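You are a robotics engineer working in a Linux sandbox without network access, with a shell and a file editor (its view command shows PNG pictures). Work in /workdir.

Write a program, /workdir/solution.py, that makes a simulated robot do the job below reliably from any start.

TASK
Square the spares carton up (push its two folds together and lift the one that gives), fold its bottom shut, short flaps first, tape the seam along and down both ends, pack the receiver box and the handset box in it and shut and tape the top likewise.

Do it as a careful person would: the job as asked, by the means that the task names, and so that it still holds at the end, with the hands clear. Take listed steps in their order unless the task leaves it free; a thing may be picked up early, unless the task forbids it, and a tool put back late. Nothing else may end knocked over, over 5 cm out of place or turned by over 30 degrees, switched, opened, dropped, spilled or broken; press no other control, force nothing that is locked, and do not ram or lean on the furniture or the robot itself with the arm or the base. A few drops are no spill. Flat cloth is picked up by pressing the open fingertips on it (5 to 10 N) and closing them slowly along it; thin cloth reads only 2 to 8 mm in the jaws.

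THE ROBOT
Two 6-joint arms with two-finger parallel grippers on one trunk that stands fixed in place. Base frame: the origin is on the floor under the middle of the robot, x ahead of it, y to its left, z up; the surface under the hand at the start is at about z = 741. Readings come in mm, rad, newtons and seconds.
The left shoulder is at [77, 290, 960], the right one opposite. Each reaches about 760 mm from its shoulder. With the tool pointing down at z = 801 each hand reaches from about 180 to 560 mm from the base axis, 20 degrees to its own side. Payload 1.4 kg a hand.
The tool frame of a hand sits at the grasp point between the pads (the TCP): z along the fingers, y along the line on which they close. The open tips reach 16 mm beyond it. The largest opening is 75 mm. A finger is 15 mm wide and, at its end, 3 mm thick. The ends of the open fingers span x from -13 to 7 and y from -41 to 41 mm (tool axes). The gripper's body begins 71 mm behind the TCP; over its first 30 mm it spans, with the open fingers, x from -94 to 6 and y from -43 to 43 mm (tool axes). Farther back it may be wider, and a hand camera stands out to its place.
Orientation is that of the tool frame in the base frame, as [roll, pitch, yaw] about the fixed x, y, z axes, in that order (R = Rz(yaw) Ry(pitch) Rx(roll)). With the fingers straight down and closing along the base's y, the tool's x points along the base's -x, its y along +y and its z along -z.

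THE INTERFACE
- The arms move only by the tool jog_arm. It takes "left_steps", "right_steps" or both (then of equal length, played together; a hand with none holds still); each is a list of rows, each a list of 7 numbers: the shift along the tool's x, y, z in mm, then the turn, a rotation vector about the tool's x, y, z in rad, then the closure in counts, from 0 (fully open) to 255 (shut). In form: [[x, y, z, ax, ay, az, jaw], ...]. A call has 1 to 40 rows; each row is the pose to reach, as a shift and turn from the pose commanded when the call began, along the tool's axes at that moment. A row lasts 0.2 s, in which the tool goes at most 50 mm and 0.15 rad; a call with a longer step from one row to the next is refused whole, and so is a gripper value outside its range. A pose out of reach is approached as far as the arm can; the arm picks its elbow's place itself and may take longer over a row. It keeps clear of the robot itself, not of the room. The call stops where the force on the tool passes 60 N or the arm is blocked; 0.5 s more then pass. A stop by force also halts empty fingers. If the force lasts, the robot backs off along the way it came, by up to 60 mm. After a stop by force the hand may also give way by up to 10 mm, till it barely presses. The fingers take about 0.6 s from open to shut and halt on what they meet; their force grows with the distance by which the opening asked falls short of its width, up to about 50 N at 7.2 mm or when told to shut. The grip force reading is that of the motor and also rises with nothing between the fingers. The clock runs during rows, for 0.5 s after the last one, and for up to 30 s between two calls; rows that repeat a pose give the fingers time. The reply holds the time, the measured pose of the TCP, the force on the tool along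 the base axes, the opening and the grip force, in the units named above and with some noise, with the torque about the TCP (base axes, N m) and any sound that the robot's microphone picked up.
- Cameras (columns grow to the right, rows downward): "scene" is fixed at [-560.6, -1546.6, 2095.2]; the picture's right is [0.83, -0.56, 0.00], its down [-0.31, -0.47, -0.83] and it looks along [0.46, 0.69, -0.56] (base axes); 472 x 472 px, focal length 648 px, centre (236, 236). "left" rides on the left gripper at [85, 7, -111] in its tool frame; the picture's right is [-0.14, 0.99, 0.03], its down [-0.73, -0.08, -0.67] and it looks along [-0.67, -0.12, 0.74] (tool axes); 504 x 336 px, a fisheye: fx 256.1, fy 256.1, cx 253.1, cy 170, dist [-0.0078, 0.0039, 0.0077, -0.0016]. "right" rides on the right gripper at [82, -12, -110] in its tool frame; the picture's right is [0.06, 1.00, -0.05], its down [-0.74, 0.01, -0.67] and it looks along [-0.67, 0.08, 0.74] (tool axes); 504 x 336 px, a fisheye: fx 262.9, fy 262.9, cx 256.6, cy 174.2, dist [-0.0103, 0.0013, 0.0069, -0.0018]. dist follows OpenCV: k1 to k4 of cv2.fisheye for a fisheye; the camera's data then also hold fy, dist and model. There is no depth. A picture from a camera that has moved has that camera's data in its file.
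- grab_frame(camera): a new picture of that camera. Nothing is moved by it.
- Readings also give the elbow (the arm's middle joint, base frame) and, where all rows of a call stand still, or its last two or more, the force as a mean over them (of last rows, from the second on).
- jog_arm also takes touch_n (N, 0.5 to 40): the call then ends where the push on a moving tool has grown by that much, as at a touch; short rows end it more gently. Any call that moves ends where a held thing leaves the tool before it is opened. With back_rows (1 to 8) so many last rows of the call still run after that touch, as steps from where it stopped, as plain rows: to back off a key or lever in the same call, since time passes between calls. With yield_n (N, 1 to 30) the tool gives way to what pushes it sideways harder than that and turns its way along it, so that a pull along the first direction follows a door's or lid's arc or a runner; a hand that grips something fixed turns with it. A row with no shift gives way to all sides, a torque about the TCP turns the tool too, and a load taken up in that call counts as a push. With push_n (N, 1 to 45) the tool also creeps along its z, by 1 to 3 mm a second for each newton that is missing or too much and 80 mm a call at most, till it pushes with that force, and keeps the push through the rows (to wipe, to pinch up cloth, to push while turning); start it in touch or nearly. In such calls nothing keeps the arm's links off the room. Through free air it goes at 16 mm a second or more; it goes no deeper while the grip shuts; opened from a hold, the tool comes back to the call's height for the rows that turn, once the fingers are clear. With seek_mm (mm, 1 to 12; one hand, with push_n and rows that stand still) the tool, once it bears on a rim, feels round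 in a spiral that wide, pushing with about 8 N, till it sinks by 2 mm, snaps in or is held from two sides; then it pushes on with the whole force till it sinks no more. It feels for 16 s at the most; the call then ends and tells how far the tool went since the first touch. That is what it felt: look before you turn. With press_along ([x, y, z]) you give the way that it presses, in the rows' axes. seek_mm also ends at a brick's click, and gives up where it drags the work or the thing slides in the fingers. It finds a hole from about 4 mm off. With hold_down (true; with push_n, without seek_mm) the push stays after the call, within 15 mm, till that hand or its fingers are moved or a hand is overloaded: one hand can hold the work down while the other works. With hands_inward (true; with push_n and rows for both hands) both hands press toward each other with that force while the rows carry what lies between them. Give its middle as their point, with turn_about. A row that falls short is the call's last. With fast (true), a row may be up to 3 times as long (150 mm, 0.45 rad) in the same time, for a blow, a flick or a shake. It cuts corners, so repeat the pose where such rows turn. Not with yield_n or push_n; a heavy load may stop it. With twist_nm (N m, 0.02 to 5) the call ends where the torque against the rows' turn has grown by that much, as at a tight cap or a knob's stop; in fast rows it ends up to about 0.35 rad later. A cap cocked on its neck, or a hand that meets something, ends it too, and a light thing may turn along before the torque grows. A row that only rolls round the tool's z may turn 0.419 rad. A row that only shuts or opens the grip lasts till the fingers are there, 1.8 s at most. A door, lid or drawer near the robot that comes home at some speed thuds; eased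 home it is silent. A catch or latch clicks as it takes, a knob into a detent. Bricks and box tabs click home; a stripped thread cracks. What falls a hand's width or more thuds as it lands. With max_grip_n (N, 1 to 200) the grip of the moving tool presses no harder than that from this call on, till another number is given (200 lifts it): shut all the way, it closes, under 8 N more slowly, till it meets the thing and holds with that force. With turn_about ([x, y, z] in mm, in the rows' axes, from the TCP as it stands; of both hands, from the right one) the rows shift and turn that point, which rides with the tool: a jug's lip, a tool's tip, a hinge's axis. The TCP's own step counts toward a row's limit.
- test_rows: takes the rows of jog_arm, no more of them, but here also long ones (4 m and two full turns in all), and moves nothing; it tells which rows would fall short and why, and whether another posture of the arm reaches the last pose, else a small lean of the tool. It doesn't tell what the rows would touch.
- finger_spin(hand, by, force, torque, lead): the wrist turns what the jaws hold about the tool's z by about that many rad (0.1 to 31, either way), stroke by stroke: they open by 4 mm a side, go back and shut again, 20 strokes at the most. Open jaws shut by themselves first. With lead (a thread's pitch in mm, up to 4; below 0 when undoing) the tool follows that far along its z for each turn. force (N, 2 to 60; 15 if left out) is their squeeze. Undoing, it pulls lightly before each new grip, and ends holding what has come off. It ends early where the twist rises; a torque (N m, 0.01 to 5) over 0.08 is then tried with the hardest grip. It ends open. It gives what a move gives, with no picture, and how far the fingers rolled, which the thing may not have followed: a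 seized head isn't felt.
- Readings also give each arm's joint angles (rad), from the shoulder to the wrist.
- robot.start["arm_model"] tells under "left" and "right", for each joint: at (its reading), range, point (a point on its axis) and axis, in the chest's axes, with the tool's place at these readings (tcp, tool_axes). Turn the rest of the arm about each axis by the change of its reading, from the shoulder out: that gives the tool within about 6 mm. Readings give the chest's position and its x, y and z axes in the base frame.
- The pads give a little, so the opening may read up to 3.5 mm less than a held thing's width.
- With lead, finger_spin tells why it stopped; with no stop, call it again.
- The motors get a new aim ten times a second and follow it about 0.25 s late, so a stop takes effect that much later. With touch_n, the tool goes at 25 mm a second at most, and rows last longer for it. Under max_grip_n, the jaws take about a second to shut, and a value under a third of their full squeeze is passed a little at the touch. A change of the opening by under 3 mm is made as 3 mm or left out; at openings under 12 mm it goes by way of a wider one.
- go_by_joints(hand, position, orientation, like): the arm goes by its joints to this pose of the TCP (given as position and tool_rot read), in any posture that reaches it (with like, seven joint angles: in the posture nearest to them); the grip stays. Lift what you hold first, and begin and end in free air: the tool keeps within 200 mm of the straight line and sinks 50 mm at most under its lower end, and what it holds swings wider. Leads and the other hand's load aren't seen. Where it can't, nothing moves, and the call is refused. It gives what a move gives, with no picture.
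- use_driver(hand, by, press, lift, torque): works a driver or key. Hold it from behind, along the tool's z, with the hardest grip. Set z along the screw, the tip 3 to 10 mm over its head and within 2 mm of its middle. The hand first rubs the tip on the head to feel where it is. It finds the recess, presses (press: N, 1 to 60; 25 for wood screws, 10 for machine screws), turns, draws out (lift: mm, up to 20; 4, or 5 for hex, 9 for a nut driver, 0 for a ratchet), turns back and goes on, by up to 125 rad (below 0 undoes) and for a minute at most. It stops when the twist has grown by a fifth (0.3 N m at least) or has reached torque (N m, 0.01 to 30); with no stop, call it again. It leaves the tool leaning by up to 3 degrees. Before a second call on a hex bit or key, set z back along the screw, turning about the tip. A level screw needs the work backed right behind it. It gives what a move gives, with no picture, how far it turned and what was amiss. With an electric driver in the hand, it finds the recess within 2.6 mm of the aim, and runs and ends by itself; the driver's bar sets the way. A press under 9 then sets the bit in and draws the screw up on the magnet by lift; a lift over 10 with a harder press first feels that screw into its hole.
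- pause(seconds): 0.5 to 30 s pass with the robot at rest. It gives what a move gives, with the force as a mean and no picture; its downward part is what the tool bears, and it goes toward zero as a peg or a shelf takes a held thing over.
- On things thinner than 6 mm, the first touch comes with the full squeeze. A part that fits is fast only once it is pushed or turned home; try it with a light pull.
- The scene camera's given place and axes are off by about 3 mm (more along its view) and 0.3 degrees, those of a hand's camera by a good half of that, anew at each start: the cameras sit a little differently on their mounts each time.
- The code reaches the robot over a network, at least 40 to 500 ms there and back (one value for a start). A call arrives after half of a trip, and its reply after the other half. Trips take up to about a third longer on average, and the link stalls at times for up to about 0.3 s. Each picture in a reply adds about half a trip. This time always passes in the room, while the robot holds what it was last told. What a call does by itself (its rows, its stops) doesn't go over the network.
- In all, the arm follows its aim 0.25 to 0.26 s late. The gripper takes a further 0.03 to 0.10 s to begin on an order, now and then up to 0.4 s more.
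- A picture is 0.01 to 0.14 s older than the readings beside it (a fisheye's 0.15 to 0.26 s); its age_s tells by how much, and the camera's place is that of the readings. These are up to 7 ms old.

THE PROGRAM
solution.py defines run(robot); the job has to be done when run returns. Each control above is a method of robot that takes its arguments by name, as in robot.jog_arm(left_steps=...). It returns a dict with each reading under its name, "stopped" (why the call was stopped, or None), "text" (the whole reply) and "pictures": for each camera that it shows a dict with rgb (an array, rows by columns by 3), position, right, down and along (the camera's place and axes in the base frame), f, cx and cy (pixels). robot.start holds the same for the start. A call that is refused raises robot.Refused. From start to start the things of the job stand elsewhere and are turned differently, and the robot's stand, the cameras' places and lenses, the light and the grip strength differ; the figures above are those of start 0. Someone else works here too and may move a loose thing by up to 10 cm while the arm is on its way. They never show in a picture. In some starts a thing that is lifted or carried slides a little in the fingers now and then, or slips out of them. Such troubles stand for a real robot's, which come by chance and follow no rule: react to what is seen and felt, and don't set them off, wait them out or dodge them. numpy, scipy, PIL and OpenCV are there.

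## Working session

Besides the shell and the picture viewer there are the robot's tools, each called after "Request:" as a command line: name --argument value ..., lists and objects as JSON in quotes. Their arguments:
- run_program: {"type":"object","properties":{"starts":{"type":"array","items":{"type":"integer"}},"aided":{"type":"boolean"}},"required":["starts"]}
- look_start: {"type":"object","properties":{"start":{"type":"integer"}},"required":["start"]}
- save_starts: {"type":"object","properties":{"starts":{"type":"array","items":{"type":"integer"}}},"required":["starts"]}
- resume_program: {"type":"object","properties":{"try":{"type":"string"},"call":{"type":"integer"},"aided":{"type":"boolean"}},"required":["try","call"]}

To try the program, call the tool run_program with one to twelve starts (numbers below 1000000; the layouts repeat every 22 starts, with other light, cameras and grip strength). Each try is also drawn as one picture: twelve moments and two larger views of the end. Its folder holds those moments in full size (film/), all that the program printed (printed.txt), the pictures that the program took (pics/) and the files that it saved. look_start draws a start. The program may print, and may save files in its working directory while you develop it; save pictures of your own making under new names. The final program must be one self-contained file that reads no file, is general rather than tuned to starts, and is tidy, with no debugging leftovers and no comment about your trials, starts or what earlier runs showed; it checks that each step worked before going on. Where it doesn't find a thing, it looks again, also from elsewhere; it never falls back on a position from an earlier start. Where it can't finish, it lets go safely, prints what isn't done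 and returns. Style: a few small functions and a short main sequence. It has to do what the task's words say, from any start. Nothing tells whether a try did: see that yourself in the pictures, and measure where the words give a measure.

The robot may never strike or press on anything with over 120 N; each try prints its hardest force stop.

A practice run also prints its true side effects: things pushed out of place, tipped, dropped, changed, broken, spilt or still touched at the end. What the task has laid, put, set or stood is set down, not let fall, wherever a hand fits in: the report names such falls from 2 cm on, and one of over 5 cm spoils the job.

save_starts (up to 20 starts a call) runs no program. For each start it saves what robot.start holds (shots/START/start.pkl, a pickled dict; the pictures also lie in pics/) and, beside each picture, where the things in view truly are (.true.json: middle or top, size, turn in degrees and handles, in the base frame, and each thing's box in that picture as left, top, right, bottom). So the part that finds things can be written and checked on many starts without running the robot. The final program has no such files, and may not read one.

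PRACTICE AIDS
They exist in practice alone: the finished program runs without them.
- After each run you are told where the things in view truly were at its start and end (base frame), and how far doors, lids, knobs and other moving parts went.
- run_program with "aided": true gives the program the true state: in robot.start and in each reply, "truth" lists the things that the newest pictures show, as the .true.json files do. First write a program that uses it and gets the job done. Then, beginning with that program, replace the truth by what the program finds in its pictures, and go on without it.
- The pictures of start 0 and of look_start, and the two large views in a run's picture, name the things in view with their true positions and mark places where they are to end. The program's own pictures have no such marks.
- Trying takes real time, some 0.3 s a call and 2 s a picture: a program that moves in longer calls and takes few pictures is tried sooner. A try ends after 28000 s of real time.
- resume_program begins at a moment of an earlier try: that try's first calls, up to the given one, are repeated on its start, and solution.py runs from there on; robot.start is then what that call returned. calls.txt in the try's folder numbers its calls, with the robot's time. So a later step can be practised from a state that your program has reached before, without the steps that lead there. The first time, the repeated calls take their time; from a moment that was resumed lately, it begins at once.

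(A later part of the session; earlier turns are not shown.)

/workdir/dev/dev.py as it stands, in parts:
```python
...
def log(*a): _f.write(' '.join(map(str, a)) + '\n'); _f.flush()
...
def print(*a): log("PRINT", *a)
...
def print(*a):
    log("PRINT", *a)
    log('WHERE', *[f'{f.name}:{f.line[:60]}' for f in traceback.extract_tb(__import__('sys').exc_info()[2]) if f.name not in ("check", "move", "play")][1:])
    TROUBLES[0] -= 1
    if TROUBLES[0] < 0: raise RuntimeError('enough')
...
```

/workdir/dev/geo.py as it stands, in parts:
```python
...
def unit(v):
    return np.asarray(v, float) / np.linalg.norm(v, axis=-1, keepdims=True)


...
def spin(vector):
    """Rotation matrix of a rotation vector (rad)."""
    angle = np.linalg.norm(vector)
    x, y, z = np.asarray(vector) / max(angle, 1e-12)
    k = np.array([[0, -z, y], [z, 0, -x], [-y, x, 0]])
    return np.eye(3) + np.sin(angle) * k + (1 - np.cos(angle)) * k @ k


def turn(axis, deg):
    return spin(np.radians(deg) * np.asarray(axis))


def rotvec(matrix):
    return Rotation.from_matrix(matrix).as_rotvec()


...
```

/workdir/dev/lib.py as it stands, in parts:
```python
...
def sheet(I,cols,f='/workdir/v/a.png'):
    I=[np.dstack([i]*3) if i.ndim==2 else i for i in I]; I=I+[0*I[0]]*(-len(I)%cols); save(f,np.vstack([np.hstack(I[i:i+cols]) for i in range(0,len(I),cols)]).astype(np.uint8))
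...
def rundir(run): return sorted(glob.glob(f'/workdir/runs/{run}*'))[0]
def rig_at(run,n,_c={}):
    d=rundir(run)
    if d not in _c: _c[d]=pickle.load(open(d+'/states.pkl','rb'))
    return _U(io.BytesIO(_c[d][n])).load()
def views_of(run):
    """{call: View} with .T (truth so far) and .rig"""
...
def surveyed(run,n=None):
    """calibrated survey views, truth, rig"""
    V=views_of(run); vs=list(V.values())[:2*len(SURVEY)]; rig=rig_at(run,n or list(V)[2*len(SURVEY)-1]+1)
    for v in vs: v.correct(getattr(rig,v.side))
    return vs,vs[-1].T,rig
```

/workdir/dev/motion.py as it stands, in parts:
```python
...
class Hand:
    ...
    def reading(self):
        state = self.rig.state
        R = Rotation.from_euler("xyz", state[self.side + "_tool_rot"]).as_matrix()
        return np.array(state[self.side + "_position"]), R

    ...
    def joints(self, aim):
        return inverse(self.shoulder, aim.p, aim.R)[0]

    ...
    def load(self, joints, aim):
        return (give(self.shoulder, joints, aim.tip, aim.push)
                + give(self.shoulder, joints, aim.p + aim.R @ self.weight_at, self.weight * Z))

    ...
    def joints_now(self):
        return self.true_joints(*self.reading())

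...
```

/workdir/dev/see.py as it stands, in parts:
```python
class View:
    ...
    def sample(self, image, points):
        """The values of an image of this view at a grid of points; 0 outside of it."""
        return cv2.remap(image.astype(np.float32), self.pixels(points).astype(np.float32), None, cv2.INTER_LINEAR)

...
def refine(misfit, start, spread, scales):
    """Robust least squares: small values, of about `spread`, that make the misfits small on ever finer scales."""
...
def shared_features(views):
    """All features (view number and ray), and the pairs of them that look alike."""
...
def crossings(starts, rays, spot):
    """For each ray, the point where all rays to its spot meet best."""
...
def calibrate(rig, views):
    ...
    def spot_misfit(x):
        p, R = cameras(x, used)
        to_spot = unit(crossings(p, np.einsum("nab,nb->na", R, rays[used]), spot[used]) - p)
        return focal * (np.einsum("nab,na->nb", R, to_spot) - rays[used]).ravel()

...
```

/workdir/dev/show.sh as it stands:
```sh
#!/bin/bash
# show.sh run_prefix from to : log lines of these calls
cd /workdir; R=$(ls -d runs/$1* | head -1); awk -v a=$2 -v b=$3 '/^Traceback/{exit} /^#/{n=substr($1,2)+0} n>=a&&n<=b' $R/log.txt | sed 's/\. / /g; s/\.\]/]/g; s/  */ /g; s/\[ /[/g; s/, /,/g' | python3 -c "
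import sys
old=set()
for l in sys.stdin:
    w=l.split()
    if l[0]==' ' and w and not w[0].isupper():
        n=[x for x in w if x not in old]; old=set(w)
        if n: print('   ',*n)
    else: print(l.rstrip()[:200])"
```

```bash
cd /workdir && bash dev/show.sh 090_start25 338 376 | grep -v see_carton | cut -c1-150; echo; for r in runs/09*/ runs/089*/; do echo $r $(awk '/^#/{w=$2; if(w=="roll_over")f=1} /SEEN carton/&&f{f=0; sub(/.*carton/,""); sub(/err.*/,""); printf "%s;", $0}' $r/log.txt); done
```

```text
    lB=92 lW=91 rB=94 rW=91 spa[361,-11,861]y-89t88 rec[675,316,762]y2t0 han[503,320,759]y-177t0
 SEEN carton [435.6 -5.8] -90.2 err [2.1 1.2] -1.6 clarity 0.97
 SEEN carton [433.8 -4.8] -90.7 err [0.3 2.2] -2.1 clarity 0.95
 SIZES [0]
#344 roll_over 914 L [384 180 1012] e [0 -1 -2] w0 R [379 -188 1012] e [-1 2 0] w0
    blu[489,-551,773]y50t0
#345 roll_over 917 L [384 130 882] e [-2 -2 0] w0 f [-1 3 0] R [380 -138 882] e [-1 2 -1] w0 f [-2 -3 0]
#346 roll_over 918 L [383 100 882] e [-2 2 0] w0 R [380 -108 882] e [0 -3 -1] w0 f [2 3 1]
    spa[362,-12,861]y-88t88
#347 roll_over 927 L [480 94 900] e [1 3 20] w0 f [0 -8 -4] R [480 -114 900] e [-1 0 13] w0 f [0 6 -3]
    bT=8 lB=91 spa[455,-13,926]y-87t139
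#348 roll_over 930 L [513 94 867] e [6 3 21] w0 f [-1 -7 -4] R [513 -114 867] e [1 0 16] w0 f [0 6 -2]
    bT=7 spa[505,-12,920]y-87t155
#349 roll_over 932 L [513 124 867] e [0 0 -1] w0 R [513 -144 867] e [-2 1 0] w0
    rB=93 spa[545,11,890]y-73t180
#350 roll_over 933 L [513 174 947] e [1 0 -4] w0 f [-2 1 0] R [513 -194 947] e [-2 0 0] w0 f [4 1 0]
 SEEN carton [513.5 1.5] -74.3 err [-31.5 -11 ] -1.4 clarity 0.97
 SIZES [1]
 SEEN carton [513.5 1.4] -74.2 err [-31.5 -11.1] -1.4 clarity 0.96
 SIZES [0]
#357 roll_over 946 L [456 176 960] e [-1 -1 0] w0 R [556 -178 960] e [-2 0 1] w0
    lB=91 lW=91 rB=93 rW=91 blu[489,-551,773]y50t0
#358 roll_over 948 L [469 128 830] e [0 0 0] w0 R [542 -130 830] e [1 1 2] w0
#359 roll_over 950 L [478 99 830] e [0 3 1] w0 R [534 -101 830] e [2 -1 2] w0 f [-3 -1 0]
    spa[546,9,890]y-73t180
#360 roll_over 959 L [448 95 860] e [-4 3 10] w0 f [2 -9 -2] R [449 -113 860] e [3 -1 3] w0 f [0 6 0]
    rB=92 spa[515,-10,897]y-86t148 blu[489,-551,773]y50t0
#361 roll_over 961 L [475 94 837] e [-3 5 26] w0 f [3 -10 -5] R [475 -114 837] e [1 1 12] w0 f [-2 5 -3]
    spa[545,-8,885]y-86t137
#362 roll_over 963 L [475 124 837] e [-1 0 -1] w0 R [475 -144 837] e [0 2 1] w0
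    spa[629,-2,797]y-86t90
#363 roll_over 965 L [475 174 917] e [1 2 -1] w0 R [475 -194 917] e [0 2 0] w0
 SEEN carton [557.4 -8.3] -88.1 err [0.9 -2.8] -1.7 clarity 0.96
 SIZES [1]
 SEEN carton [560.3 -7.6] -88.6 err [3.8 -2.1] -2.2 clarity 0.96
 SIZES [0.8 7.4 2 ]
#370 spread_short 984 L [559 62 956] e [3 -1 6] w51 R [562 -78 956] e [0 0 -1] w51
    lW=91 rB=92 rW=91
#371 spread_short 989 L [557 132 861] e [3 -7 11] w51 f [0 4 -5] R [564 -148 861] e [1 1 8] w51 f [0 -3 -5]
    lT=-58 rT=-64 spa[628,-2,797]y-86t90
#372 spread_short 991 L [558 102 956] e [-1 0 -2] w51 R [563 -118 956] e [-2 -1 -1] w51
    lT=-28 rT=-31
 SEEN carton [560.8 -8.3] -88.6 err [3.8 -2.8] -2.5 clarity 0.96
 SIZES [-30.4 5.4 1.8]
 SEEN carton [560.4 -8.4] -88.6 err [3.4 -2.9] -2.5 clarity 0.96

runs/090_start10/ [464.2 -13.9] -88.1 ; [465.9 -14.6] -89.4 ; [467.1 -12.5] -87.0 ;
runs/090_start21/ [469.7 -8.2] -90.7 ; [470.1 -10.7] -90.8 ; [469.4 -10.6] -89.6 ;
runs/090_start25/ [480.1 -16.2] -79.9 ; [513.5 1.5] -74.3 ; [557.4 -8.3] -88.1 ;
runs/090_start44/ [467.8 -14.6] -87.3 ; [466.7 -13.3] -88.1 ; [466.6 -12.8] -87.9 ;
runs/090_start46/ [472.6 -14.2] -93.6 ; [466. -12.2] -88.5 ; [465.8 -10.4] -88.4 ;
runs/090_start49/ [491. -17.1] -83.6 ; [475.8 -11.6] -89.0 ; [470.9 -9.2] -89.2 ;
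runs/090_start51/ [469. -12.] -88.9 ; [467.1 -13. ] -89.7 ; [466.4 -10. ] -87.4 ;
runs/090_start53/ [466.8 -11.1] -89.5 ; [468. -12.1] -90.4 ; [466.5 -11.5] -89.8 ;
runs/090_start55/ [469.1 -14. ] -88.0 ; [471.6 -14.9] -88.6 ; [470.8 -13. ] -87.1 ;
runs/090_start57/ [473.3 -15.3] -83.6 ; [469.4 -13.4] -88.7 ; [469.9 -13.5] -87.8 ;
runs/090_start58/ [471.4 -10.3] -91.0 ; [472.2 -7.7] -88.9 ; [472.2 -6.7] -90.3 ;
runs/090_start61/ [472.6 -11. ] -89.3 ; [470.5 -14.7] -89.0 ; [472.2 -11.2] -89.3 ;
runs/089_start1/ [478.1 -12.3] -91.3 ; [471.1 -12.1] -88.8 ; [467.9 -9.4] -88.2 ;
runs/089_start10/ [466.5 -14.9] -87.3 ; [466.7 -15.4] -87.7 ; [464.6 -13. ] -86.1 ;
runs/089_start12/ [497.7 -12.9] -88.3 ; [469.2 -9. ] -88.8 ; [475.8 -10.2] -89.3 ;
runs/089_start15/ [472.2 -9.1] -89.8 ; [473.4 -12.1] -89.2 ; [469.4 -10. ] -90.0 ;
runs/089_start19/ [466.8 -10.6] -91.0 ; [467.3 -14.4] -89.4 ; [469.2 -10.9] -88.1 ;
runs/089_start20/ [466.3 -10.5] -90.6 ; [468.2 -10.9] -89.3 ; [467.6 -10.2] -90.1 ;
runs/089_start21/ [470.4 -9.2] -90.5 ;
runs/089_start25/
runs/089_start38/ [464. -13.7] -89.0 ; [467. -6.6] -88.3 ; [466.7 -7.7] -88.8 ;
runs/089_start4/ [468.3 -10.7] -88.3 ; [467.4 -13.5] -89.2 ; [467.7 -11.5] -88.7 ;
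runs/089_start6/ [470.3 -15.8] -86.2 ; [467.2 -13.9] -87.3 ; [470.5 -11.5] -87.4 ;
runs/089_start8/ [491.7 -16.5] -85.7 ; [469. -9.] -89.5 ; [469.5 -10.1] -89.5 ;
```

```bash
cd /workdir && for r in runs/090*/; do echo $r $(awk '/^#/{w=$2; if(w=="lay_in")f=1} /SEEN carton/&&f{f=0; sub(/.*carton/,""); sub(/err.*/,""); printf "%s;", $0}' $r/log.txt | cut -c1-95) $(grep -E "^#[0-9]+ lay_in" $r/log.txt | head -14 | sed 's/.* e \[ *\(-*[0-9]*\) *\(-*[0-9]*\) *\(-*[0-9]*\)\].*/\1,\3/' | sed -n '4,5p;11,12p'); done;  bash dev/show.sh 090_start25 155 176 | grep -v see_carton | cut -c1-170
```

```text
runs/090_start10/ [469.5 -10.5] -88.3 ; [462.9 -7.8] -87.9 ; [462. -6.4] -88.1 ; [485.8 -8.9] -88.7 ; -2,3 0,11 -2,2 2,15
runs/090_start21/ [467.7 -6.2] -90.9 ; [453.8 -5.1] -89.5 ; [453.4 -3.2] -90.1 ; [465.8 -3.2] -90.2 ; -2,11 1,7 -2,1 1,6
runs/090_start25/ [560.5 -8.1] -88.5 ; [549.5 -22. ] -94.4 ; [549.4 -22.1] -95.1 ; [530.8 -35. ] -103.2 ; [529. -1,0 4,20 0,19 -2,6
runs/090_start44/ [466.7 -11.7] -88.5 ; [449. -12.5] -86.8 ; [449.8 -10.5] -86.9 ; [464.3 -10.8] -87.4 ; -1,5 3,2 1,0 2,5
runs/090_start46/ [467.9 -9.7] -90.0 ; [453.6 -8.4] -87.7 ; [453.7 -7.4] -88.1 ; [468.1 -7.4] -88.0 ; 1,6 3,6 -1,4 1,10
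runs/090_start49/ [471.1 -7.7] -90.2 ; [456.4 -3.2] -87.8 ; [457. -3.] -87.7 ; [473.7 -1.2] -89.9 ; 3,-1 7,4 -2,-7 2,6
runs/090_start51/ [467.3 -6.3] -88.3 ; [454.4 -5.2] -87.1 ; [454.8 -4.7] -87.2 ; [468.4 -4.9] -88.2 ; -1,4 1,6 -1,1 1,8
runs/090_start53/ [468.5 -10. ] -90.5 ; [455.8 -6.7] -88.1 ; [455.7 -7. ] -88.0 ; [468.7 -6.7] -88.2 ; 1,4 3,6 -2,0 -3,10
runs/090_start55/ [472.9 -10.1] -88.0 ; [464.5 -13.6] -88.3 ; [464.9 -12. ] -88.7 ; [484.1 -11.3] -91.0 ; -4,2 3,8 -3,1 1,13
runs/090_start57/ [469.8 -11.6] -88.1 ; [455.7 -11. ] -87.2 ; [456.3 -10.2] -87.7 ; [469.1 -10.8] -87.4 ; 1,2 6,12 -1,2 1,11
runs/090_start58/ [473.9 -5.6] -90.7 ; [458. -4.8] -89.1 ; [459.1 -3.1] -88.8 ; [477.5 -1.6] -91.9 ; 1,2 1,5 -4,-4 0,4
runs/090_start61/ [473.7 -8.7] -90.6 ; [457.1 -7.3] -89.4 ; [457.2 -5.8] -89.7 ; [471.9 -6.4] -90.2 ; -1,0 2,9 -1,1 1,6
#155 overfold 373 L [469 50 873] e [-2 2 60] w56 f [4 3 -20]
    bB=-5 bT=8 fB=-8 fT=-5 lB=70 lW=85 rB=62 rW=85 spa[415,-27,865]y-77t90 rec[675,316,762]y2t0 han[503,320,759]y-177t0 blu[491,-547,773]y50t0
#156 overfold 374 L [469 50 873] e [-1 2 60] w56 f [3 3 -20]
    spa[416,-27,865]y-77t90
#157 overfold 378 L [471 35 913] e [0 14 15] w56 f [2 -5 -6]
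    bB=-4 bT=6 fT=-4 lB=71 spa[413,-27,866]y-77t90
#158 overfold 379 R [489 -76 913] e [8 -22 12] w56 f [0 8 -5]
    bB=-3 fB=-6 fT=-3 lW=86 rB=61 rW=86 spa[412,-28,866]y-78t90
#159 overfold 382 L [469 47 907] e [4 4 24] w56 f [3 -5 -12]
#160 overfold 388 R [489 -78 873] e [9 -32 46] w56 f [0 2 -15]
    bT=5 lB=72 rB=62 spa[411,-28,866]y-78t90
#161 overfold 389 R [489 -78 873] e [9 -32 45] w56 f [0 2 -15]
#162 overfold 394 R [487 -64 913] e [7 -35 8] w56 f [-1 8 -4]
    bB=-2 bT=3 fB=-5 lB=73 spa[408,-29,866]y-78t90
#163 overfold 395 L [469 47 913] e [3 -2 18] w56 f [1 -2 -4]
#164 overfold 398 R [489 -75 907] e [7 -26 17] w56 f [0 8 -11]
    bT=4 spa[410,-28,866]y-78t90
#165 overfold 404 L [469 50 873] e [1 -5 59] w56 f [2 4 -19]
    bT=7 fT=-4 lB=74 spa[413,-28,866]y-78t90
#166 overfold 405 L [469 50 873] e [2 -4 59] w56 f [2 4 -19]
#167 overfold 409 L [471 35 913] e [3 7 15] w56 f [1 -3 -5]
    bT=6 fT=-3 lB=75 spa[412,-28,866]y-78t90
#168 overfold 410 R [489 -76 913] e [8 -26 11] w56 f [0 8 -5]
    rB=55
#169 overfold 413 L [469 47 907] e [11 3 23] w56 f [1 -3 -11]
#170 overfold 419 R [489 -78 873] e [6 -32 46] w56 f [1 2 -15]
    bT=2 lB=76 rB=62 spa[408,-29,866]y-78t90
#171 overfold 420 R [489 -78 873] e [6 -32 46] w56 f [1 2 -15]
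#172 overfold 425 R [487 -64 913] e [6 -41 6] w56 f [-1 9 -4]
    lB=78 lW=87 rB=58 rW=87 spa[407,-28,866]y-79t90
#173 overfold 426 L [469 47 913] e [3 -1 14] w56 f [1 -1 -4]
    bT=3 spa[407,-29,866]y-79t90
#174 fold_short_f 428 L [469 47 953] e [-1 2 1] w56 R [487 -64 953] e [1 -12 0] w56
    bT=2 lB=60 rB=40 spa[404,-17,873]y-78t89
#175 fold_short_f 430 L [459 108 1039] e [-1 2 0] w56 R [498 -137 1039] e [-3 1 0] w56
    lB=45 lW=86 rB=35 rW=86 spa[411,-31,866]y-77t90
PRINT Trouble: the short flaps stick.
WHERE fold_three_flaps:fold_short_flaps(rig,top) fold_short_flaps:check(not to_do,"the short flaps stick")
```

```bash
cd /workdir && bash dev/show.sh 090_start21 86 93 | cut -c1-150; bash dev/show.sh 090_start21 146 151 | cut -c1-150;  bash dev/show.sh 090_start21 205 210 | cut -c1-150; echo 49; bash dev/show.sh 090_start49 116 121 | cut -c1-150; bash dev/show.sh 090_start49 175 179 | cut -c1-150; echo 61; bash dev/show.sh 090_start61 51 56 | cut -c1-150
```

```text
#88 carry 208 L [321 385 1059] e [-1 1 0] w0
#89 take 215 R [381 -695 904] e [-1 -3 2] w75
    rec[409,349,762]y-178t0 han[405,436,759]y-178t0 blu[460,-598,773]y51t0
 SEEN tape gun [451.8 -591 ] 49.8 err [-8.2 7 ] -1.2 clarity 0.96
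#91 take 217 R [422 -652 882] e [13 -13 1] w75
#92 take 219 R [432 -640 768] e [-2 -5 11] w75 f [1 0 -3]
    blu[460,-597,773]y51t0
PRINT Trouble: the fingers do not get round the tape gun.
WHERE move_gun:carry(rig,right,gun,within_reach(right,gun,spot)) carry:take(rig,hand,thing,lambda: aims()[0]) take:check(hand.off() < 12,f"the fingers
#146 carry 311 L [321 385 1059] e [-1 -1 0] w0
#147 take 316 R [383 -694 904] e [1 -1 2] w75
 SEEN tape gun [455.3 -588.5] 50.1 err [-4.7 8.5] -0.9 clarity 0.96
#149 take 317 R [426 -650 882] e [-1 1 -5] w75
#150 take 320 R [436 -638 768] e [-4 -6 11] w75 f [1 0 -3]
    spa[454,7,746]y-92t0 rec[409,349,762]y-178t0 han[405,436,759]y-178t0 blu[462,-596,773]y50t0
PRINT Trouble: the fingers do not get round the tape gun.
WHERE move_gun:carry(rig,right,gun,within_reach(right,gun,spot)) carry:take(rig,hand,thing,lambda: aims()[0]) take:check(hand.off() < 12,f"the fingers
#205 take 418 R [385 -693 904] e [-2 0 1] w75
 SEEN tape gun [452.9 -589.8] 49.5 err [-9.1 6.2] -0.5 clarity 0.96
#207 take 420 R [423 -651 882] e [7 -6 5] w75
#208 take 422 R [433 -639 768] e [-3 -3 9] w75 f [1 0 -2]
    spa[454,7,746]y-92t0 rec[409,349,762]y-178t0 han[405,436,759]y-178t0 blu[463,-595,773]y50t0
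#209 take 424 R [433 -639 768] e [-4 -3 7] w22 f [1 0 -2]
    blu[467,-594,773]y51t0
#210 carry 425 R [433 -639 838] e [-2 3 -1] w22
    blu[464,-589,832]y51t0
49
#116 carry 269 R [325 -365 1050] e [-2 -1 -2] w0
#117 take 276 L [639 164 908] e [0 -2 2] w75
    rec[484,-12,757]y19t0 han[627,117,754]y-134t0
 SEEN handset box [636.5 106.9] 45.4 err [9.5 -10.1] -0.6 clarity 0.94
#119 take 278 L [619 124 877] e [-1 -1 -4] w75
#120 take 280 L [637 107 766] e [12 -4 29] w75 f [1 0 -6]
    han[646,110,754]y-134t0
PRINT Trouble: the fingers do not get round the handset box.
WHERE park:carry(rig,rig.left,box,free_spot(rig,box,near)) carry:take(rig,hand,thing,lambda: aims()[0]) take:check(hand.off() < 12,f"the fingers do no
#175 take 399 L [654 162 906] e [-1 0 3] w75
 SEEN handset box [655.1 100.8] 45.8 err [8.1 -8.2] -0.2 clarity 0.94
#177 take 401 L [633 122 875] e [0 0 -3] w75
#178 take 404 L [655 101 766] e [13 -3 21] w75 f [1 0 -3]
    spa[544,-252,740]y-98t0 rec[484,-12,757]y19t0 han[667,103,754]y-134t0
PRINT Trouble: the fingers do not get round the handset box.
WHERE park:carry(rig,rig.left,box,free_spot(rig,box,near)) carry:take(rig,hand,thing,lambda: aims()[0]) take:check(hand.off() < 12,f"the fingers do no
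61
#51 carry 128 R [314 -351 1053] e [1 0 1] w0
#52 take 134 L [400 147 920] e [0 2 -1] w75
    spa[468,-112,748]y-122t0 rec[656,91,764]y177t0 han[401,180,761]y81t0 blu[503,-539,775]y76t0
 SEEN handset box [405.4 184.3] 79.0 err [4.4 4.3] -2.0 clarity 0.77
#54 take 136 L [405 184 890] e [1 1 -1] w75
#55 take 139 L [405 184 775] e [5 0 16] w75 f [0 -2 -9]
    han[439,230,761]y81t0
PRINT Trouble: the fingers do not get round the handset box.
WHERE park:carry(rig,rig.left,box,free_spot(rig,box,near)) carry:take(rig,hand,thing,lambda: aims()[0]) take:check(hand.off() < 12,f"the fingers do no
```

```bash
cd /workdir && bash dev/show.sh 090_start49 51 58 | cut -c1-150; bash dev/show.sh 090_start49 230 242 | cut -c1-150; cd dev; cat > t.py <<'E'
exec(open('lib.py').read())
for n in (54,55,119,120,177,178,235,236):
    r=rig_at('090_start49',n); h=r.left; print(n,h.joints(h.aim),h.joints_now()-h.joints(h.aim),h.aim.R[:,2].round(2),h.aim.R[2,1].round(2),np.ptp(r.boxes[1].solids[0],axis=0))
d=rundir('090_start49'); sheet([cv2.imread(d+f'/fit_{n:03d}.png')[...,::-1] for n in (53,118,176,234)],2)
E
python3 t.py
```

```text
#51 carry 126 R [325 -365 1050] e [0 0 -1] w0
#52 take 132 L [647 133 908] e [3 -1 3] w75
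 SEEN handset box [664.8 89.1] 45.4 err [1.8 0.1] -0.6 clarity 0.94
#54 take 135 L [632 99 874] e [-1 0 -7] w75
#55 take 137 L [665 89 766] e [0 1 2] w75
#56 take 140 L [665 89 766] e [3 0 2] w59
    spa[544,-252,740]y-98t0 rec[484,-12,757]y19t0 han[665,88,754]y-134t1
#57 carry 142 L [665 89 836] e [9 -4 15] w38 TEXT stopped in row 4 (left hand): the held thing left the tool; the commanded pose is now the measured o
    han[663,88,754]y-134t0
#58 anchor 144
PRINT Trouble: a move was stopped.
WHERE park:carry(rig,rig.left,box,free_spot(rig,box,near)) carry:rig.move({hand: hand.aim.shifted(70 * Z)})
#232 carry 516 R [325 -365 1050] e [-3 0 -1] w0
#233 take 523 L [654 146 908] e [-1 -1 3] w74
 SEEN handset box [670.2 102.9] 46.2 err [2.2 0.9] 0.2 clarity 0.94
#235 take 525 L [638 113 874] e [1 0 0] w74
#236 take 528 L [670 103 766] e [-1 2 3] w74
#237 take 531 L [670 103 766] e [3 0 5] w57
    spa[544,-252,740]y-98t0 rec[484,-12,757]y19t0 han[671,102,755]y-133t1
#238 carry 532 L [670 103 836] e [1 1 1] w57
    han[666,105,818]y-133t1
#239 put 538 L [460 350 836] e [-4 -2 0] w57
    han[457,343,816]y1t19
#240 put 540 L [460 350 764] e [1 0 13] w57 f [-1 0 -5]
    han[462,345,761]y1t16
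#241 release 542 L [460 350 766] e [-4 -1 3] w75
    han[462,345,754]y1t0
#242 release 546 L [441 350 916] e [-1 -1 -1] w75
 SEEN handset box [462.7 347.8] 0.3 err [0.7 2.8] -0.7 clarity 0.94
54 [-24.8  56.  -36.4  48.6   2.7 108.5] [-0.1  1.  -0.5  0.3  0.3 -0.2] [ 0.4 -0.1 -0.9] 0.34 [145.4  53.8  32.2]
55 [-24.4  75.9 -50.5  42.8   2.5 108.9] [ 0.  -0.2  0.1  0.   0.2  0. ] [ 0.4 -0.1 -0.9] 0.34 [145.4  53.8  32.2]
119 [-20.2  57.4 -43.5  61.7  -6.7 113.6] [-0.1  0.2  0.3 -0.2 -0.1 -0.1] [ 0.2 -0.2 -1. ] 0.28 [145.7  53.6  32.8]
120 [-21.3  71.5 -45.3  49.4  -6.4 112.5] [-0.1 -2.4 -0.5 -0.7  0.7 -0.2] [ 0.2 -0.2 -1. ] 0.28 [145.7  53.6  32.8]
177 [-19.4  57.3 -41.7  56.4  -8.4 113.4] [-0.   0.   0.6 -0.6 -0.   0.1] [ 0.2 -0.2 -0.9] 0.34 [145.8  54.1  32.4]
178 [-20.8  74.1 -49.5  47.2  -7.9 112.1] [-0.  -0.8 -1.7 -0.6  0.5  0.1] [ 0.2 -0.2 -0.9] 0.34 [145.8  54.1  32.4]
235 [-23.3  56.  -36.4  48.5   2.4 109.2] [-0.1  0.3 -0.5  0.3  0.3  0. ] [ 0.4 -0.1 -0.9] 0.34 [145.6  55.4  31.5]
236 [-22.9  75.9 -50.6  42.8   2.3 109.6] [-0.  -1.3  2.  -1.   0.4  0. ] [ 0.4 -0.1 -0.9] 0.34 [145.6  55.4  31.5]
```

View /workdir/v/a.png

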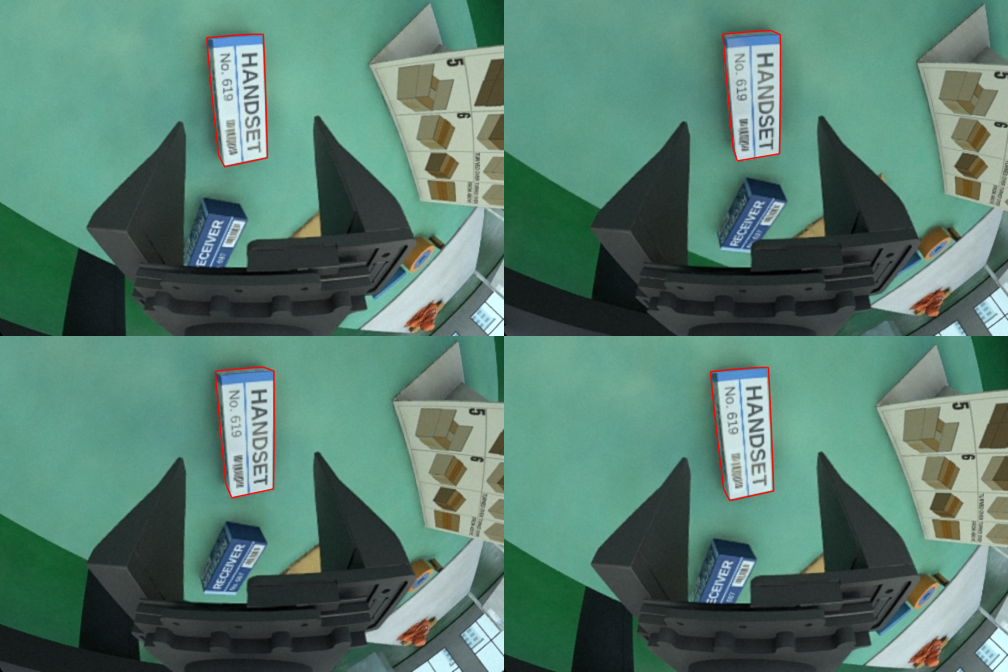

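```bash
cd /workdir/dev; cat > t.py <<'E'
exec(open('lib.py').read())
rec={n:(r,p) for n,_,r,p in pickle.load(open(rundir('090_start49')+'/rec.pkl','rb'))}
for n in (52,117,175,233):
    r=rig_at('090_start49',n); h=r.left; print(n,h.joints(h.aim),h.joints_now()-h.joints(h.aim),h.trend,np.degrees(rec[n][0]['left_joint angles']))
    r2,p=rec[n+1]; print([k for k in r2], p['left'].get('age_s'),[t['centre'] for k in (n,n+1,n+2) for t in rec[k][0].get('truth',[]) if t['name']=='handset box'])
    P,R=h.reading(); print(R.T@(p['left']['position']-P), np.degrees(rotvec(R.T@np.c_[p['left']['right'],p['left']['down'],p['left']['along']])))
print(h.zero,h.mount)
E
python3 t.py
```

```text
52 [-20.7  55.9 -44.1  56.2   1.3 112. ] [ 0.   0.2 -0.8 -0.2  0.1  0. ] [ 1.   1.  -1.  -1.  -0.4  1. ] [  20.    54.5    0.    45.7   52.9   90.7 -109.4]
['stopped', 'text', 'taken', 'truth'] 0.229 [[663.0, 89.0, 754.0], [663.0, 89.0, 754.0], [663.0, 89.0, 754.0]]
[  80.7   11.1 -111.2] [-29.7 -32.7  88.7]
117 [-16.4  65.3 -65.5  76.5  -4.4 116. ] [-0.2  0.  -0.5  0.2 -0.  -0.1] [-1.  1. -1.  1. -1.  1.] [  16.3   63.8    0.    24.2   73.8   84.7 -113.4]
['stopped', 'text', 'taken', 'truth'] 0.256 [[627.0, 117.0, 754.0], [627.0, 117.0, 754.0], [627.0, 117.0, 754.0]]
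[  80.9   11.2 -110.7] [-29.7 -32.8  88.7]
175 [-15.7  64.1 -61.7  70.2  -6.2 115.7] [-0.  -1.4  2.2 -1.  -0.1  0.1] [-1.  1. -1.  1. -1.  1.] [  15.4   61.4    0.    30.4   66.6   82.9 -113.2]
['stopped', 'text', 'taken', 'truth'] 0.244 [[647.0, 109.0, 754.0], [647.0, 109.0, 754.0], [647.0, 109.0, 754.0]]
[  80.9   11.3 -111.2] [-29.6 -32.8  88.6]
233 [-19.2  56.8 -45.6  56.8   0.8 113.3] [-0.1 -1.1  1.7 -1.2  0.   0.1] [-1.   1.  -1.   0.  -0.5  1. ] [  18.9   54.1    0.    46.4   52.7   90.  -110.7]
['stopped', 'text', 'taken', 'truth'] 0.226 [[668.0, 102.0, 754.0], [668.0, 102.0, 754.0], [668.0, 102.0, 754.0]]
[  80.8   10.9 -110.8] [-29.7 -32.8  88.6]
[-0.5  1.  -0.4  2.8  0.8  2.7] [-1.5 -1.9 -0.8 -0.  -0.1  0.1]
```

```bash
cd /workdir/dev; cat > t.py <<'E'
exec(open('lib.py').read())
V=views_of('090_start49'); I=[]
for n in (53,118,176,234):
    v=V[n]; rig=v.rig; print(n,v.p)
    G=np.array([[[x,y,rig.table+30] for y in range(250,-330,-2)] for x in range(900,380,-2)],float); im=v.sample(v.rgb,G)
    im[::50]=255; im[:,::50]=255; I.append(im)
sheet(I,4)
E
python3 t.py
```

```text
53 [ 665.6  198.4 1030.6]
118 [ 676.   229.9 1023.6]
176 [ 682.7  235.6 1020.7]
234 [ 668.9  211.4 1030.2]
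```

View /workdir/v/a.png

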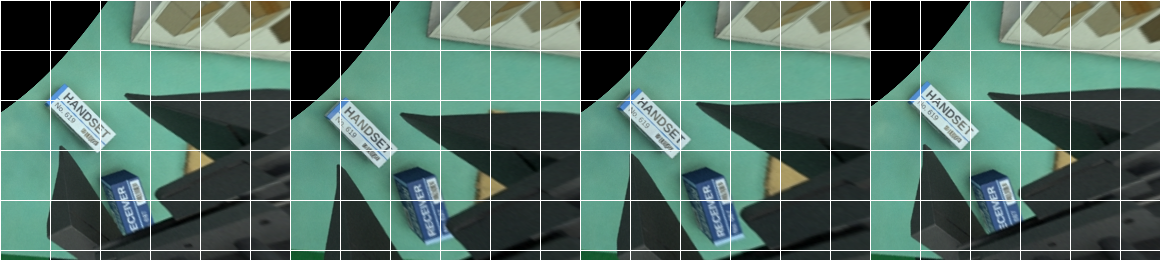

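```bash
cd /workdir/dev; cat > t21.py <<'E'
"""outliers of close looks"""
exec(open('lib.py').read())
import re
rows=[]
for d in sorted(glob.glob('/workdir/runs/09*')+glob.glob('/workdir/runs/08[49]*')):
    r=d.split('/')[-1]; first={}; looks=[]
    for l in open(d+'/log.txt'):
        if l[0]=='#': n=int(l.split()[0][1:]); who=l.split()[1]; side=l.split()[3:4]
        if 'SEEN' in l and 'err' in l and 'carton' not in l:
            a=[float(x) for x in re.findall(r'-?\d+\.\d*',l)]; name=l.split()[1]
            if who in('take','release'): looks.append((n,side[0],name,a))
            elif n<52: first[name]=a
    if len(first)<3: continue
    P=np.array([a[0]+1j*a[1] for a in first.values()]); E=np.array([a[3]+1j*a[4] for a in first.values()]); k=1j*(((E-E.mean())*(P-P.mean()).conj()).sum()/(abs(P-P.mean())**2).sum()).imag
    for n,side,name,a in looks:
        f=first[name]; e=a[3]+1j*a[4]-(f[3]+1j*f[4])-k*(a[0]-f[0]+1j*(a[1]-f[1])); rig=rig_at(r,n); h=rig.left if side=='L' else rig.right
        rows.append((abs(e),r,n,side,name[:3],np.round([e.real,e.imag]),h.joints_now().round(),h.trend.round(),a[-1]))
rows.sort(key=lambda x:-x[0]); print(len(rows),np.percentile([x[0] for x in rows],[50,80,90,95]))
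for x in rows[:22]: print(*x[1:])
print(); 
for x in rows:
    if x[6][2]<-52: print(*x[1:])
E
python3 t21.py | sed 's/\. / /g; s/\.\]/]/g; s/  */ /g; s/\[ /[/g'
```

```text
Traceback (most recent call last):
  File "/workdir/dev/t21.py", line 18, in <module>
    rows.sort(key=lambda x:-x[0]); print(len(rows),np.percentile([x[0] for x in rows],[50,80,90,95]))
                                                   ~~~~~~~~~~~~~^^^^^^^^^^^^^^^^^^^^^^^^^^^^^^^^^^^^
IndexError: index -1 is out of bounds for axis 0 with size 0
```

```bash
cd /workdir/dev; python3 - <<'E'
s=open('t21.py').read()
i=s.index("    if len(first)<3"); j=s.index("; rig=rig_at")
s=s[:i]+"""    if len(looks)<6 or not first: continue
    T={}
    for n,_,x,_ in pickle.load(open(d+'/rec.pkl','rb'))[:50]: T.update({t['name']:t for t in x.get('truth',[])})
    rig=rig_at(r,51); P=np.array([t.p[0]+1j*t.p[1] for t in rig.things[1:]]); E=P-[complex(*T[t.name.replace('tape','blue tape')]['centre'][:2]) for t in rig.things[1:]]; k=1j*(((E-E.mean())*(P-P.mean()).conj()).sum()/(abs(P-P.mean())**2).sum()).imag
    for n,side,name,a in looks:
        e=a[3]+1j*a[4]-E.mean()-k*(a[0]+1j*a[1]-P.mean())"""+s[j:]
open('t21.py','w').write(s)
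E
python3 t21.py 2>&1 | tail -50 | sed 's/\. / /g; s/\.\]/]/g; s/  */ /g; s/\[ /[/g'
```

```text
Traceback (most recent call last):
 File "/workdir/dev/t21.py", line 16, in <module>
 rig=rig_at(r,51); P=np.array([t.p[0]+1j*t.p[1] for t in rig.things[1:]]); E=P-[complex(*T[t.name.replace('tape','blue tape')]['centre'][:2]) for t in rig.things[1:]]; k=1j*(((E-E.mean())*(P-P.mean()).conj()).sum()/(abs(P-P.mean())**2).sum()).imag
 ~^^^^^^^^^^^^^^^^^^^^^^^^^^^^^^^^^^^^
KeyError: 'box'
```

```bash
cd /workdir/dev; sed -i "s/08\[49\]/089/" t21.py; python3 t21.py 2>&1 | tail -50 | sed 's/\. / /g; s/\.\]/]/g; s/  */ /g; s/\[ /[/g'
```

```text
090_start21 214 R tap [7 4] [-44 55 -49 85 10 -92] [-1 1 -1 1 -0 -1] 0.96
089_start38 491 R tap [4 -7] [-33 64 -66 83 8 102] [1 0 -1 1 -1 1] 0.95
089_start21 263 R tap [7 3] [-51 58 -54 84 10 -101] [-1 1 -1 1 1 -1] 0.96
090_start49 275 R tap [-5 6] [-58 64 -51 88 38 -111] [-1 1 -1 1 -1 -1] 0.91
090_start25 867 L han [2 6] [3 31 -7 56 0 -1] [-1 1 1 -1 1 1] 0.92

089_start21 450 R tap [18 12] [-46 64 -66 87 12 85] [-1 1 -1 1 -1 -1] 0.96
089_start21 147 R tap [16 9] [-52 62 -63 87 11 -102] [-1 1 -1 1 1 -1] 0.96
090_start21 147 R tap [15 7] [-51 61 -60 86 11 -101] [-1 1 -1 1 1 -1] 0.96
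089_start21 372 R tap [13 9] [-45 60 -58 87 12 86] [-1 1 -1 1 -1 -1] 0.96
090_start21 538 R tap [13 7] [-43 60 -55 86 10 -91] [-1 1 1 -1 -1 -1] 0.96
089_start21 89 R tap [13 7] [-52 62 -61 87 10 -101] [-1 1 0 -1 -1 -1] 0.96
089_start6 367 L rec [-8 12] [3 65 -67 76 -1 4] [-1 1 0 -1 1 1] 0.87
090_start21 89 R tap [11 6] [-52 60 -59 86 10 -101] [-1 1 0 -1 -1 -1] 0.96
090_start49 117 L han [8 -9] [-17 65 -66 77 -4 116] [-1 1 -1 1 -1 1] 0.94
089_start6 516 R tap [8 9] [-41 62 -60 86 10 -92] [-1 1 1 -1 -1 -1] 0.96
089_start21 205 R tap [10 5] [-52 59 -57 86 11 -101] [-1 1 -1 1 1 -1] 0.96
090_start21 499 R tap [11 5] [-46 57 -53 86 12 87] [-1 1 -1 1 -1 -1] 0.96
090_start21 205 R tap [10 5] [-51 59 -57 85 11 -101] [-1 1 -1 1 1 -1] 0.96
090_start21 547 R tap [9 4] [-52 59 -56 85 11 -101] [-1 1 -1 1 1 -1] 0.96
090_start49 175 L han [7 -7] [-16 63 -59 69 -6 116] [-1 1 -1 1 -1 1] 0.94
089_start38 491 R tap [4 -7] [-33 64 -66 83 8 102] [1 0 -1 1 -1 1] 0.95
089_start21 263 R tap [7 3] [-51 58 -54 84 10 -101] [-1 1 -1 1 1 -1] 0.96
090_start49 819 R tap [-6 3] [-58 67 -57 83 39 -112] [-1 1 -1 1 1 -1] 0.91
089_start6 574 R tap [3 5] [-41 61 -57 85 10 -91] [-1 1 -1 1 1 -1] 0.96
089_start38 85 R tap [4 -4] [-34 64 -64 82 8 102] [-1 1 -1 1 -1 1] 0.95
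090_start55 383 R tap [-5 -0] [-45 59 -55 85 12 88] [-1 1 -1 1 -1 -1] 0.96
090_start55 445 R tap [-3 3] [-45 63 -63 83 10 -97] [-1 1 -1 1 1 -1] 0.96
089_start6 700 R tap [-1 -4] [-47 60 -56 84 11 58] [1 -1 -1 1 1 1] 0.95
089_start6 635 R tap [1 3] [-41 59 -55 80 10 -93] [-1 1 -1 1 1 -1] 0.96
089_start10 147 R tap [4 0] [-46 62 -58 76 9 -85] [1 1 -1 1 -1 1] 0.96
090_start61 489 R tap [3 -1] [-39 63 -65 84 7 -115] [-1 -1 -1 1 -1 -1] 0.96
089_start38 482 R tap [2 -1] [-44 57 -53 85 10 85] [-1 1 -1 1 -1 -1] 0.95
089_start10 156 R tap [-1 -2] [-45 60 -55 84 10 87] [1 0 -1 1 1 1] 0.96
090_start10 94 R tap [-0 -2] [-46 59 -53 74 9 -86] [1 1 -1 1 -1 1] 0.96
089_start8 423 R tap [-2 -1] [-39 62 -58 74 8 101] [1 -1 -1 1 -1 1] 0.94
089_start6 652 R tap [2 0] [-46 62 -59 86 12 87] [-1 1 -1 1 -1 -1] 0.96
089_start12 84 R tap [2 0] [-36 62 -56 79 9 -90] [-1 1 1 -1 -1 -1] 0.96
089_start10 256 R tap [0 -2] [-46 61 -57 84 12 87] [-1 1 -1 1 -1 -1] 0.95
090_start61 142 R tap [2 0] [-40 63 -62 82 7 -115] [-1 1 1 -1 -1 -1] 0.96
090_start49 437 R tap [0 2] [-45 57 -53 84 10 -95] [-1 1 -1 1 1 -1] 0.95
090_start53 64 L han [2 0] [-21 59 -57 74 -0 107] [-1 1 -1 1 -0 1] 0.91
090_start10 453 R tap [1 -1] [-48 61 -58 78 10 -95] [-1 -1 -1 1 1 -1] 0.96
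089_start8 84 R tap [-1 -1] [-39 61 -57 73 8 101] [-1 1 -1 1 -1 1] 0.95
089_start12 482 R tap [1 0] [-36 65 -61 82 9 -90] [-1 -1 -1 1 -1 -1] 0.95
090_start10 103 R tap [1 -0] [-43 59 -57 85 10 -91] [-1 0 -1 1 1 -1] 0.96
089_start6 691 R tap [1 -1] [-44 59 -54 82 10 88] [-1 1 -1 1 -1 -1] 0.96
090_start51 426 R tap [0 -1] [-37 63 -61 74 8 100] [1 0 -1 1 -1 1] 0.94
090_start51 84 R tap [0 -0] [-36 64 -63 76 7 100] [-1 1 -1 1 -1 1] 0.95
090_start57 64 L rec [-1 0] [-44 62 -60 75 13 -111] [-1 1 -1 1 1 -1] 0.93
```

```bash
cd /workdir/dev; cat > t22.py <<'E'
"""true camera pose of single views from survey features"""
exec(open('lib.py').read())
def go(run,ns):
    vs,T,rig=surveyed(run); V=views_of(run); ex=[V[n] for n in ns]; allv=vs+ex
    seen,rays,pairs=shared_features(allv); P=np.array([v.p for v in allv])[seen]; W=np.einsum('nab,nb->na',np.array([v.R for v in allv])[seen],rays)
    old=pairs[:,(seen[pairs]<32).all(0)]; b=P[old[1]]-P[old[0]]; a_s=np.cross(b,W[old[0]]); old=old[:,abs(256*(a_s*W[old[1]]).sum(1)/np.linalg.norm(a_s,axis=1))<1]
    spot=connected_components(coo_matrix((old[0]>=0,tuple(old)),(len(rays),)*2),directed=False)[1]; Xs=crossings(P,W,spot); good=np.bincount(spot)[spot]>2
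    for k,v in enumerate(ex):
        m=pairs[:,(seen[pairs[1]]==32+k)&good[pairs[0]]]; Q=turn(Z,v.joints[0])
        f=lambda x:256*(unit(Xs[m[0]]-v.p-Q@x[:3])@spin(Q@np.radians(x[3:]))@v.R-rays[m[1]]).ravel()
        x=refine(f,np.zeros(6),[20]*3+[5]*3,np.repeat([20,8,3,1],3)); print(run,ns[k],v.joints.round(),x,(abs(f(x).reshape(-1,3)).max(1)<1.5).sum(),m.shape[1])
go('090_start49',(53,118,176,234)); go('090_start21',(90,148,206,215,500,539,548))
E
python3 t22.py
```

```text
090_start49 53 [-20.  55. -44.  53.   1. 109.] [-2.8 -0.3  3.1  0.4 -0.   0.3] 435 734
090_start49 118 [-16.  64. -66.  74.  -5. 113.] [-6.1  4.8 -9.8 -0.   0.2  0.5] 195 408
090_start49 176 [-15.  62. -59.  66.  -7. 113.] [-3.2  3.9 -5.9 -0.1  0.6  0.5] 261 535
090_start49 234 [-19.  55. -43.  53.   0. 111.] [ 0.7 -2.6  3.6  0.1  0.5  0.3] 399 686
090_start21 90 [ -51.   59.  -58.   80.   12. -102.] [-5.9  7.  -0.7  1.1  2.7 -1.2] 4 132
090_start21 148 [ -50.   59.  -59.   81.   13. -101.] [  2.7 -20.1 -16.5   0.2  -6.3   4.2] 2 128
090_start21 206 [ -50.   58.  -56.   80.   13. -101.] [-6.1 28.9  4.  -4.  -6.4  0.7] 2 120
090_start21 215 [-43.  54. -49.  79.  12. -93.] [-2.1 14.6 16.5  0.   2.1 -4.7] 0 138
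090_start21 500 [-44.  56. -52.  81.  14.  86.] [ 6.7 -0.8 -1.4 -0.3 -2.2  0.7] 0 46
090_start21 539 [-42.  58. -54.  81.  12. -92.] [  1.9 -11.    1.1  -1.5   7.    3.3] 0 113
090_start21 548 [ -51.   58.  -56.   80.   13. -102.] [-0.  -3.8 -8.8 -1.3 -3.6  2.6] 1 109
```

```bash
cd /workdir/dev; cat > t.py <<'E'
exec(open('lib.py').read())
M={}
for r in ('090_start21','090_start46','090_start58','090_start61'):
    for l in open(rundir(r)+'/log.txt'):
        if l[0]=='#':
            n=int(l.split()[0][1:]); who=l.split()[1]
            try: rig=rig_at(r,n)
            except KeyError: continue
            M.setdefault(who,[]).append([h.joints(h.aim)[2] for h in rig.hands])
print(*[f'{k} {np.min(v,0).round()}' for k,v in M.items()],sep='; ')
E
python3 t.py; bash show.sh 090_start53 380 390 | grep -v see_c | cut -c1-170; bash show.sh 090_start53 470 490 | grep -v see_c | cut -c1-170
```

```text
anchor [-9. -4.]; survey [-50. -50.]; carry [-64. -58.]; take [-60. -64.]; put [-35. -59.]; release [-35. -63.]; see_carton [-35. -35.]; shove [-48. -64.]; let_go [-11. -61.]; look_round [-50. -50.]; push_folds [-33. -56.]; gives [-12. -35.]; roll_over [-14. -18.]; fold_short_f [-33. -27.]; overfold [-53. -50.]; fold_long_fl [  3. -35.]; tape [-35. -19.]; lay_tape [-64. -59.]; spread_short [-22. -22.]; lay_in [-64. -35.]
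#381 take 1048 R [443 -608 881] e [0 -1 1] w75
    spa[511,-42,795]y-37t90 rec[460,-138,766]y-38t0 han[504,-74,763]y143t0 blu[476,-546,771]y47t0
#382 take 1050 R [455 -594 768] e [0 1 1] w75
#383 take 1052 R [455 -594 768] e [0 1 0] w22
 SEAT [-3.9 -0.7 2.5]
#385 tape 1056 R [395 -534 958] e [-1 1 -2] w22
    bT=45 rT=88 blu[411,-486,925]y48t20
 SEEN carton [470 -100.1] -37.7 err [-1.5 -7.1] -4.5 clarity 0.92
#388 lay_tape 1066 L [422 -63 931] e [-1 0 0] w70 R [589 -192 886] e [-2 -1 -3] w22
    fT=46 lT=93 lW=87 blu[659,-214,1017]y78t106
#389 lay_tape 1072 L [422 -63 846] e [-1 -1 3] w37 f [0 0 -19]
    bT=90 fT=90 rT=90 rec[459,-138,766]y-38t0 han[503,-74,763]y143t0
PRINT Trouble: the tape gun sits badly in the fingers.
WHERE tape:lay_tape(rig,top,seat) lay_tape:check(np.linalg.norm(seat_of_gun(rig) - seat) < 3.2,"the ta seat_of_gun:r = _rih(rig); log(' SEAT',r); return r seat_of_gun:che
#470 take 1229 R [453 -591 768] e [0 1 -1] w22
    spa[510,-41,795]y-37t90 rec[459,-137,766]y-38t0 blu[474,-542,771]y48t0
 SEAT [-4.1 0.1 3.3]
#472 tape 1233 R [393 -531 958] e [-1 1 -2] w22
    bT=52 rT=89 blu[410,-481,955]y48t3
 SEEN carton [471.5 -98.8] -39.5 err [2.5 1.2] -2.1 clarity 0.89
#475 lay_tape 1243 L [425 -61 931] e [0 1 1] w72 R [587 -194 886] e [-2 -1 -4] w22
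    fT=52 lT=93 lW=87 blu[639,-237,1019]y119t93
#476 lay_tape 1249 L [425 -61 846] e [-3 -1 3] w36 f [1 -1 -19]
    bT=90 fT=90 rT=91 blu[638,-237,1019]y119t93
 SEAT [-2.4 0.5 1.2]
#478 lay_tape 1252 R [560 -172 808] e [-2 -2 -3] w22
    blu[614,-216,940]y120t93
#479 lay_tape 1255 L [425 -61 846] e [-1 -1 5] w36 f [4 -3 -20] R [560 -172 808] e [0 0 -3] w22 f [-4 2 1] TEXT heard: rip
    blu[614,-215,940]y117t93
#480 lay_tape 1257 R [560 -172 840] e [1 0 -3] w22 f [-4 3 1] TEXT heard: rip
    blu[614,-216,972]y119t93
 ROLLER in carton [119 3] z -10 in gun [-6 -1 -3]
#481 lay_tape 1260 L [425 -61 846] e [-2 -1 4] w36 f [1 0 -20] R [564 -175 840] e [-4 -1 -1] w22
    blu[616,-219,975]y121t93
#482 lay_tape 1264 R [539 -155 858] e [0 -1 -1] w22 f [0 0 -6] TEXT heard: rip
    blu[592,-199,993]y117t93
 ROLLER in carton [92 4] z 11 in gun [-6 -1 -4]
#483 lay_tape 1266 R [487 -112 858] e [13 -7 1] w22 f [-1 0 -6] TEXT heard: rip
    blu[547,-161,996]y103t94
 ROLLER in carton [39 8] z 11 in gun [-5 -0 -3]
#484 lay_tape 1275 L [498 -54 846] e [0 -4 4] w0 f [0 1 -16]
    blu[547,-160,995]y105t94
#485 lay_tape 1276 L [498 -54 846] e [0 -1 3] w0 f [0 1 -21]
#486 lay_tape 1284 R [400 -40 858] e [1 -6 2] w22 f [0 0 -5] TEXT heard: rip,rip,rip,rip
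    blu[334,12,979]y-37t92
 ROLLER in carton [-83 7] z 10 in gun [-3 -1 -2]
#487 lay_tape 1288 R [383 -26 836] e [-2 1 -1] w22
    blu[313,32,957]y-35t93
#488 lay_tape 1291 L [498 -54 846] e [-1 -3 2] w0 f [-3 4 -21] R [383 -26 836] e [-2 2 -1] w22 f [4 -3 0]
    blu[313,32,958]y-35t93
#489 lay_tape 1292 R [383 -26 804] e [-2 2 -3] w22 f [4 -4 1]
    blu[313,33,923]y-35t92
 ROLLER in carton [-114 15] z -47 in gun [-4 0 -6]
PRINT Trouble: the tape does not run as it should.
WHERE tape:lay_tape(rig,top,seat) lay_tape:stroke("rip",roller(-115,-42,-55,5 * u)) stroke:check(sound in rig.heard and right.off() < 22,"the tape doe
```

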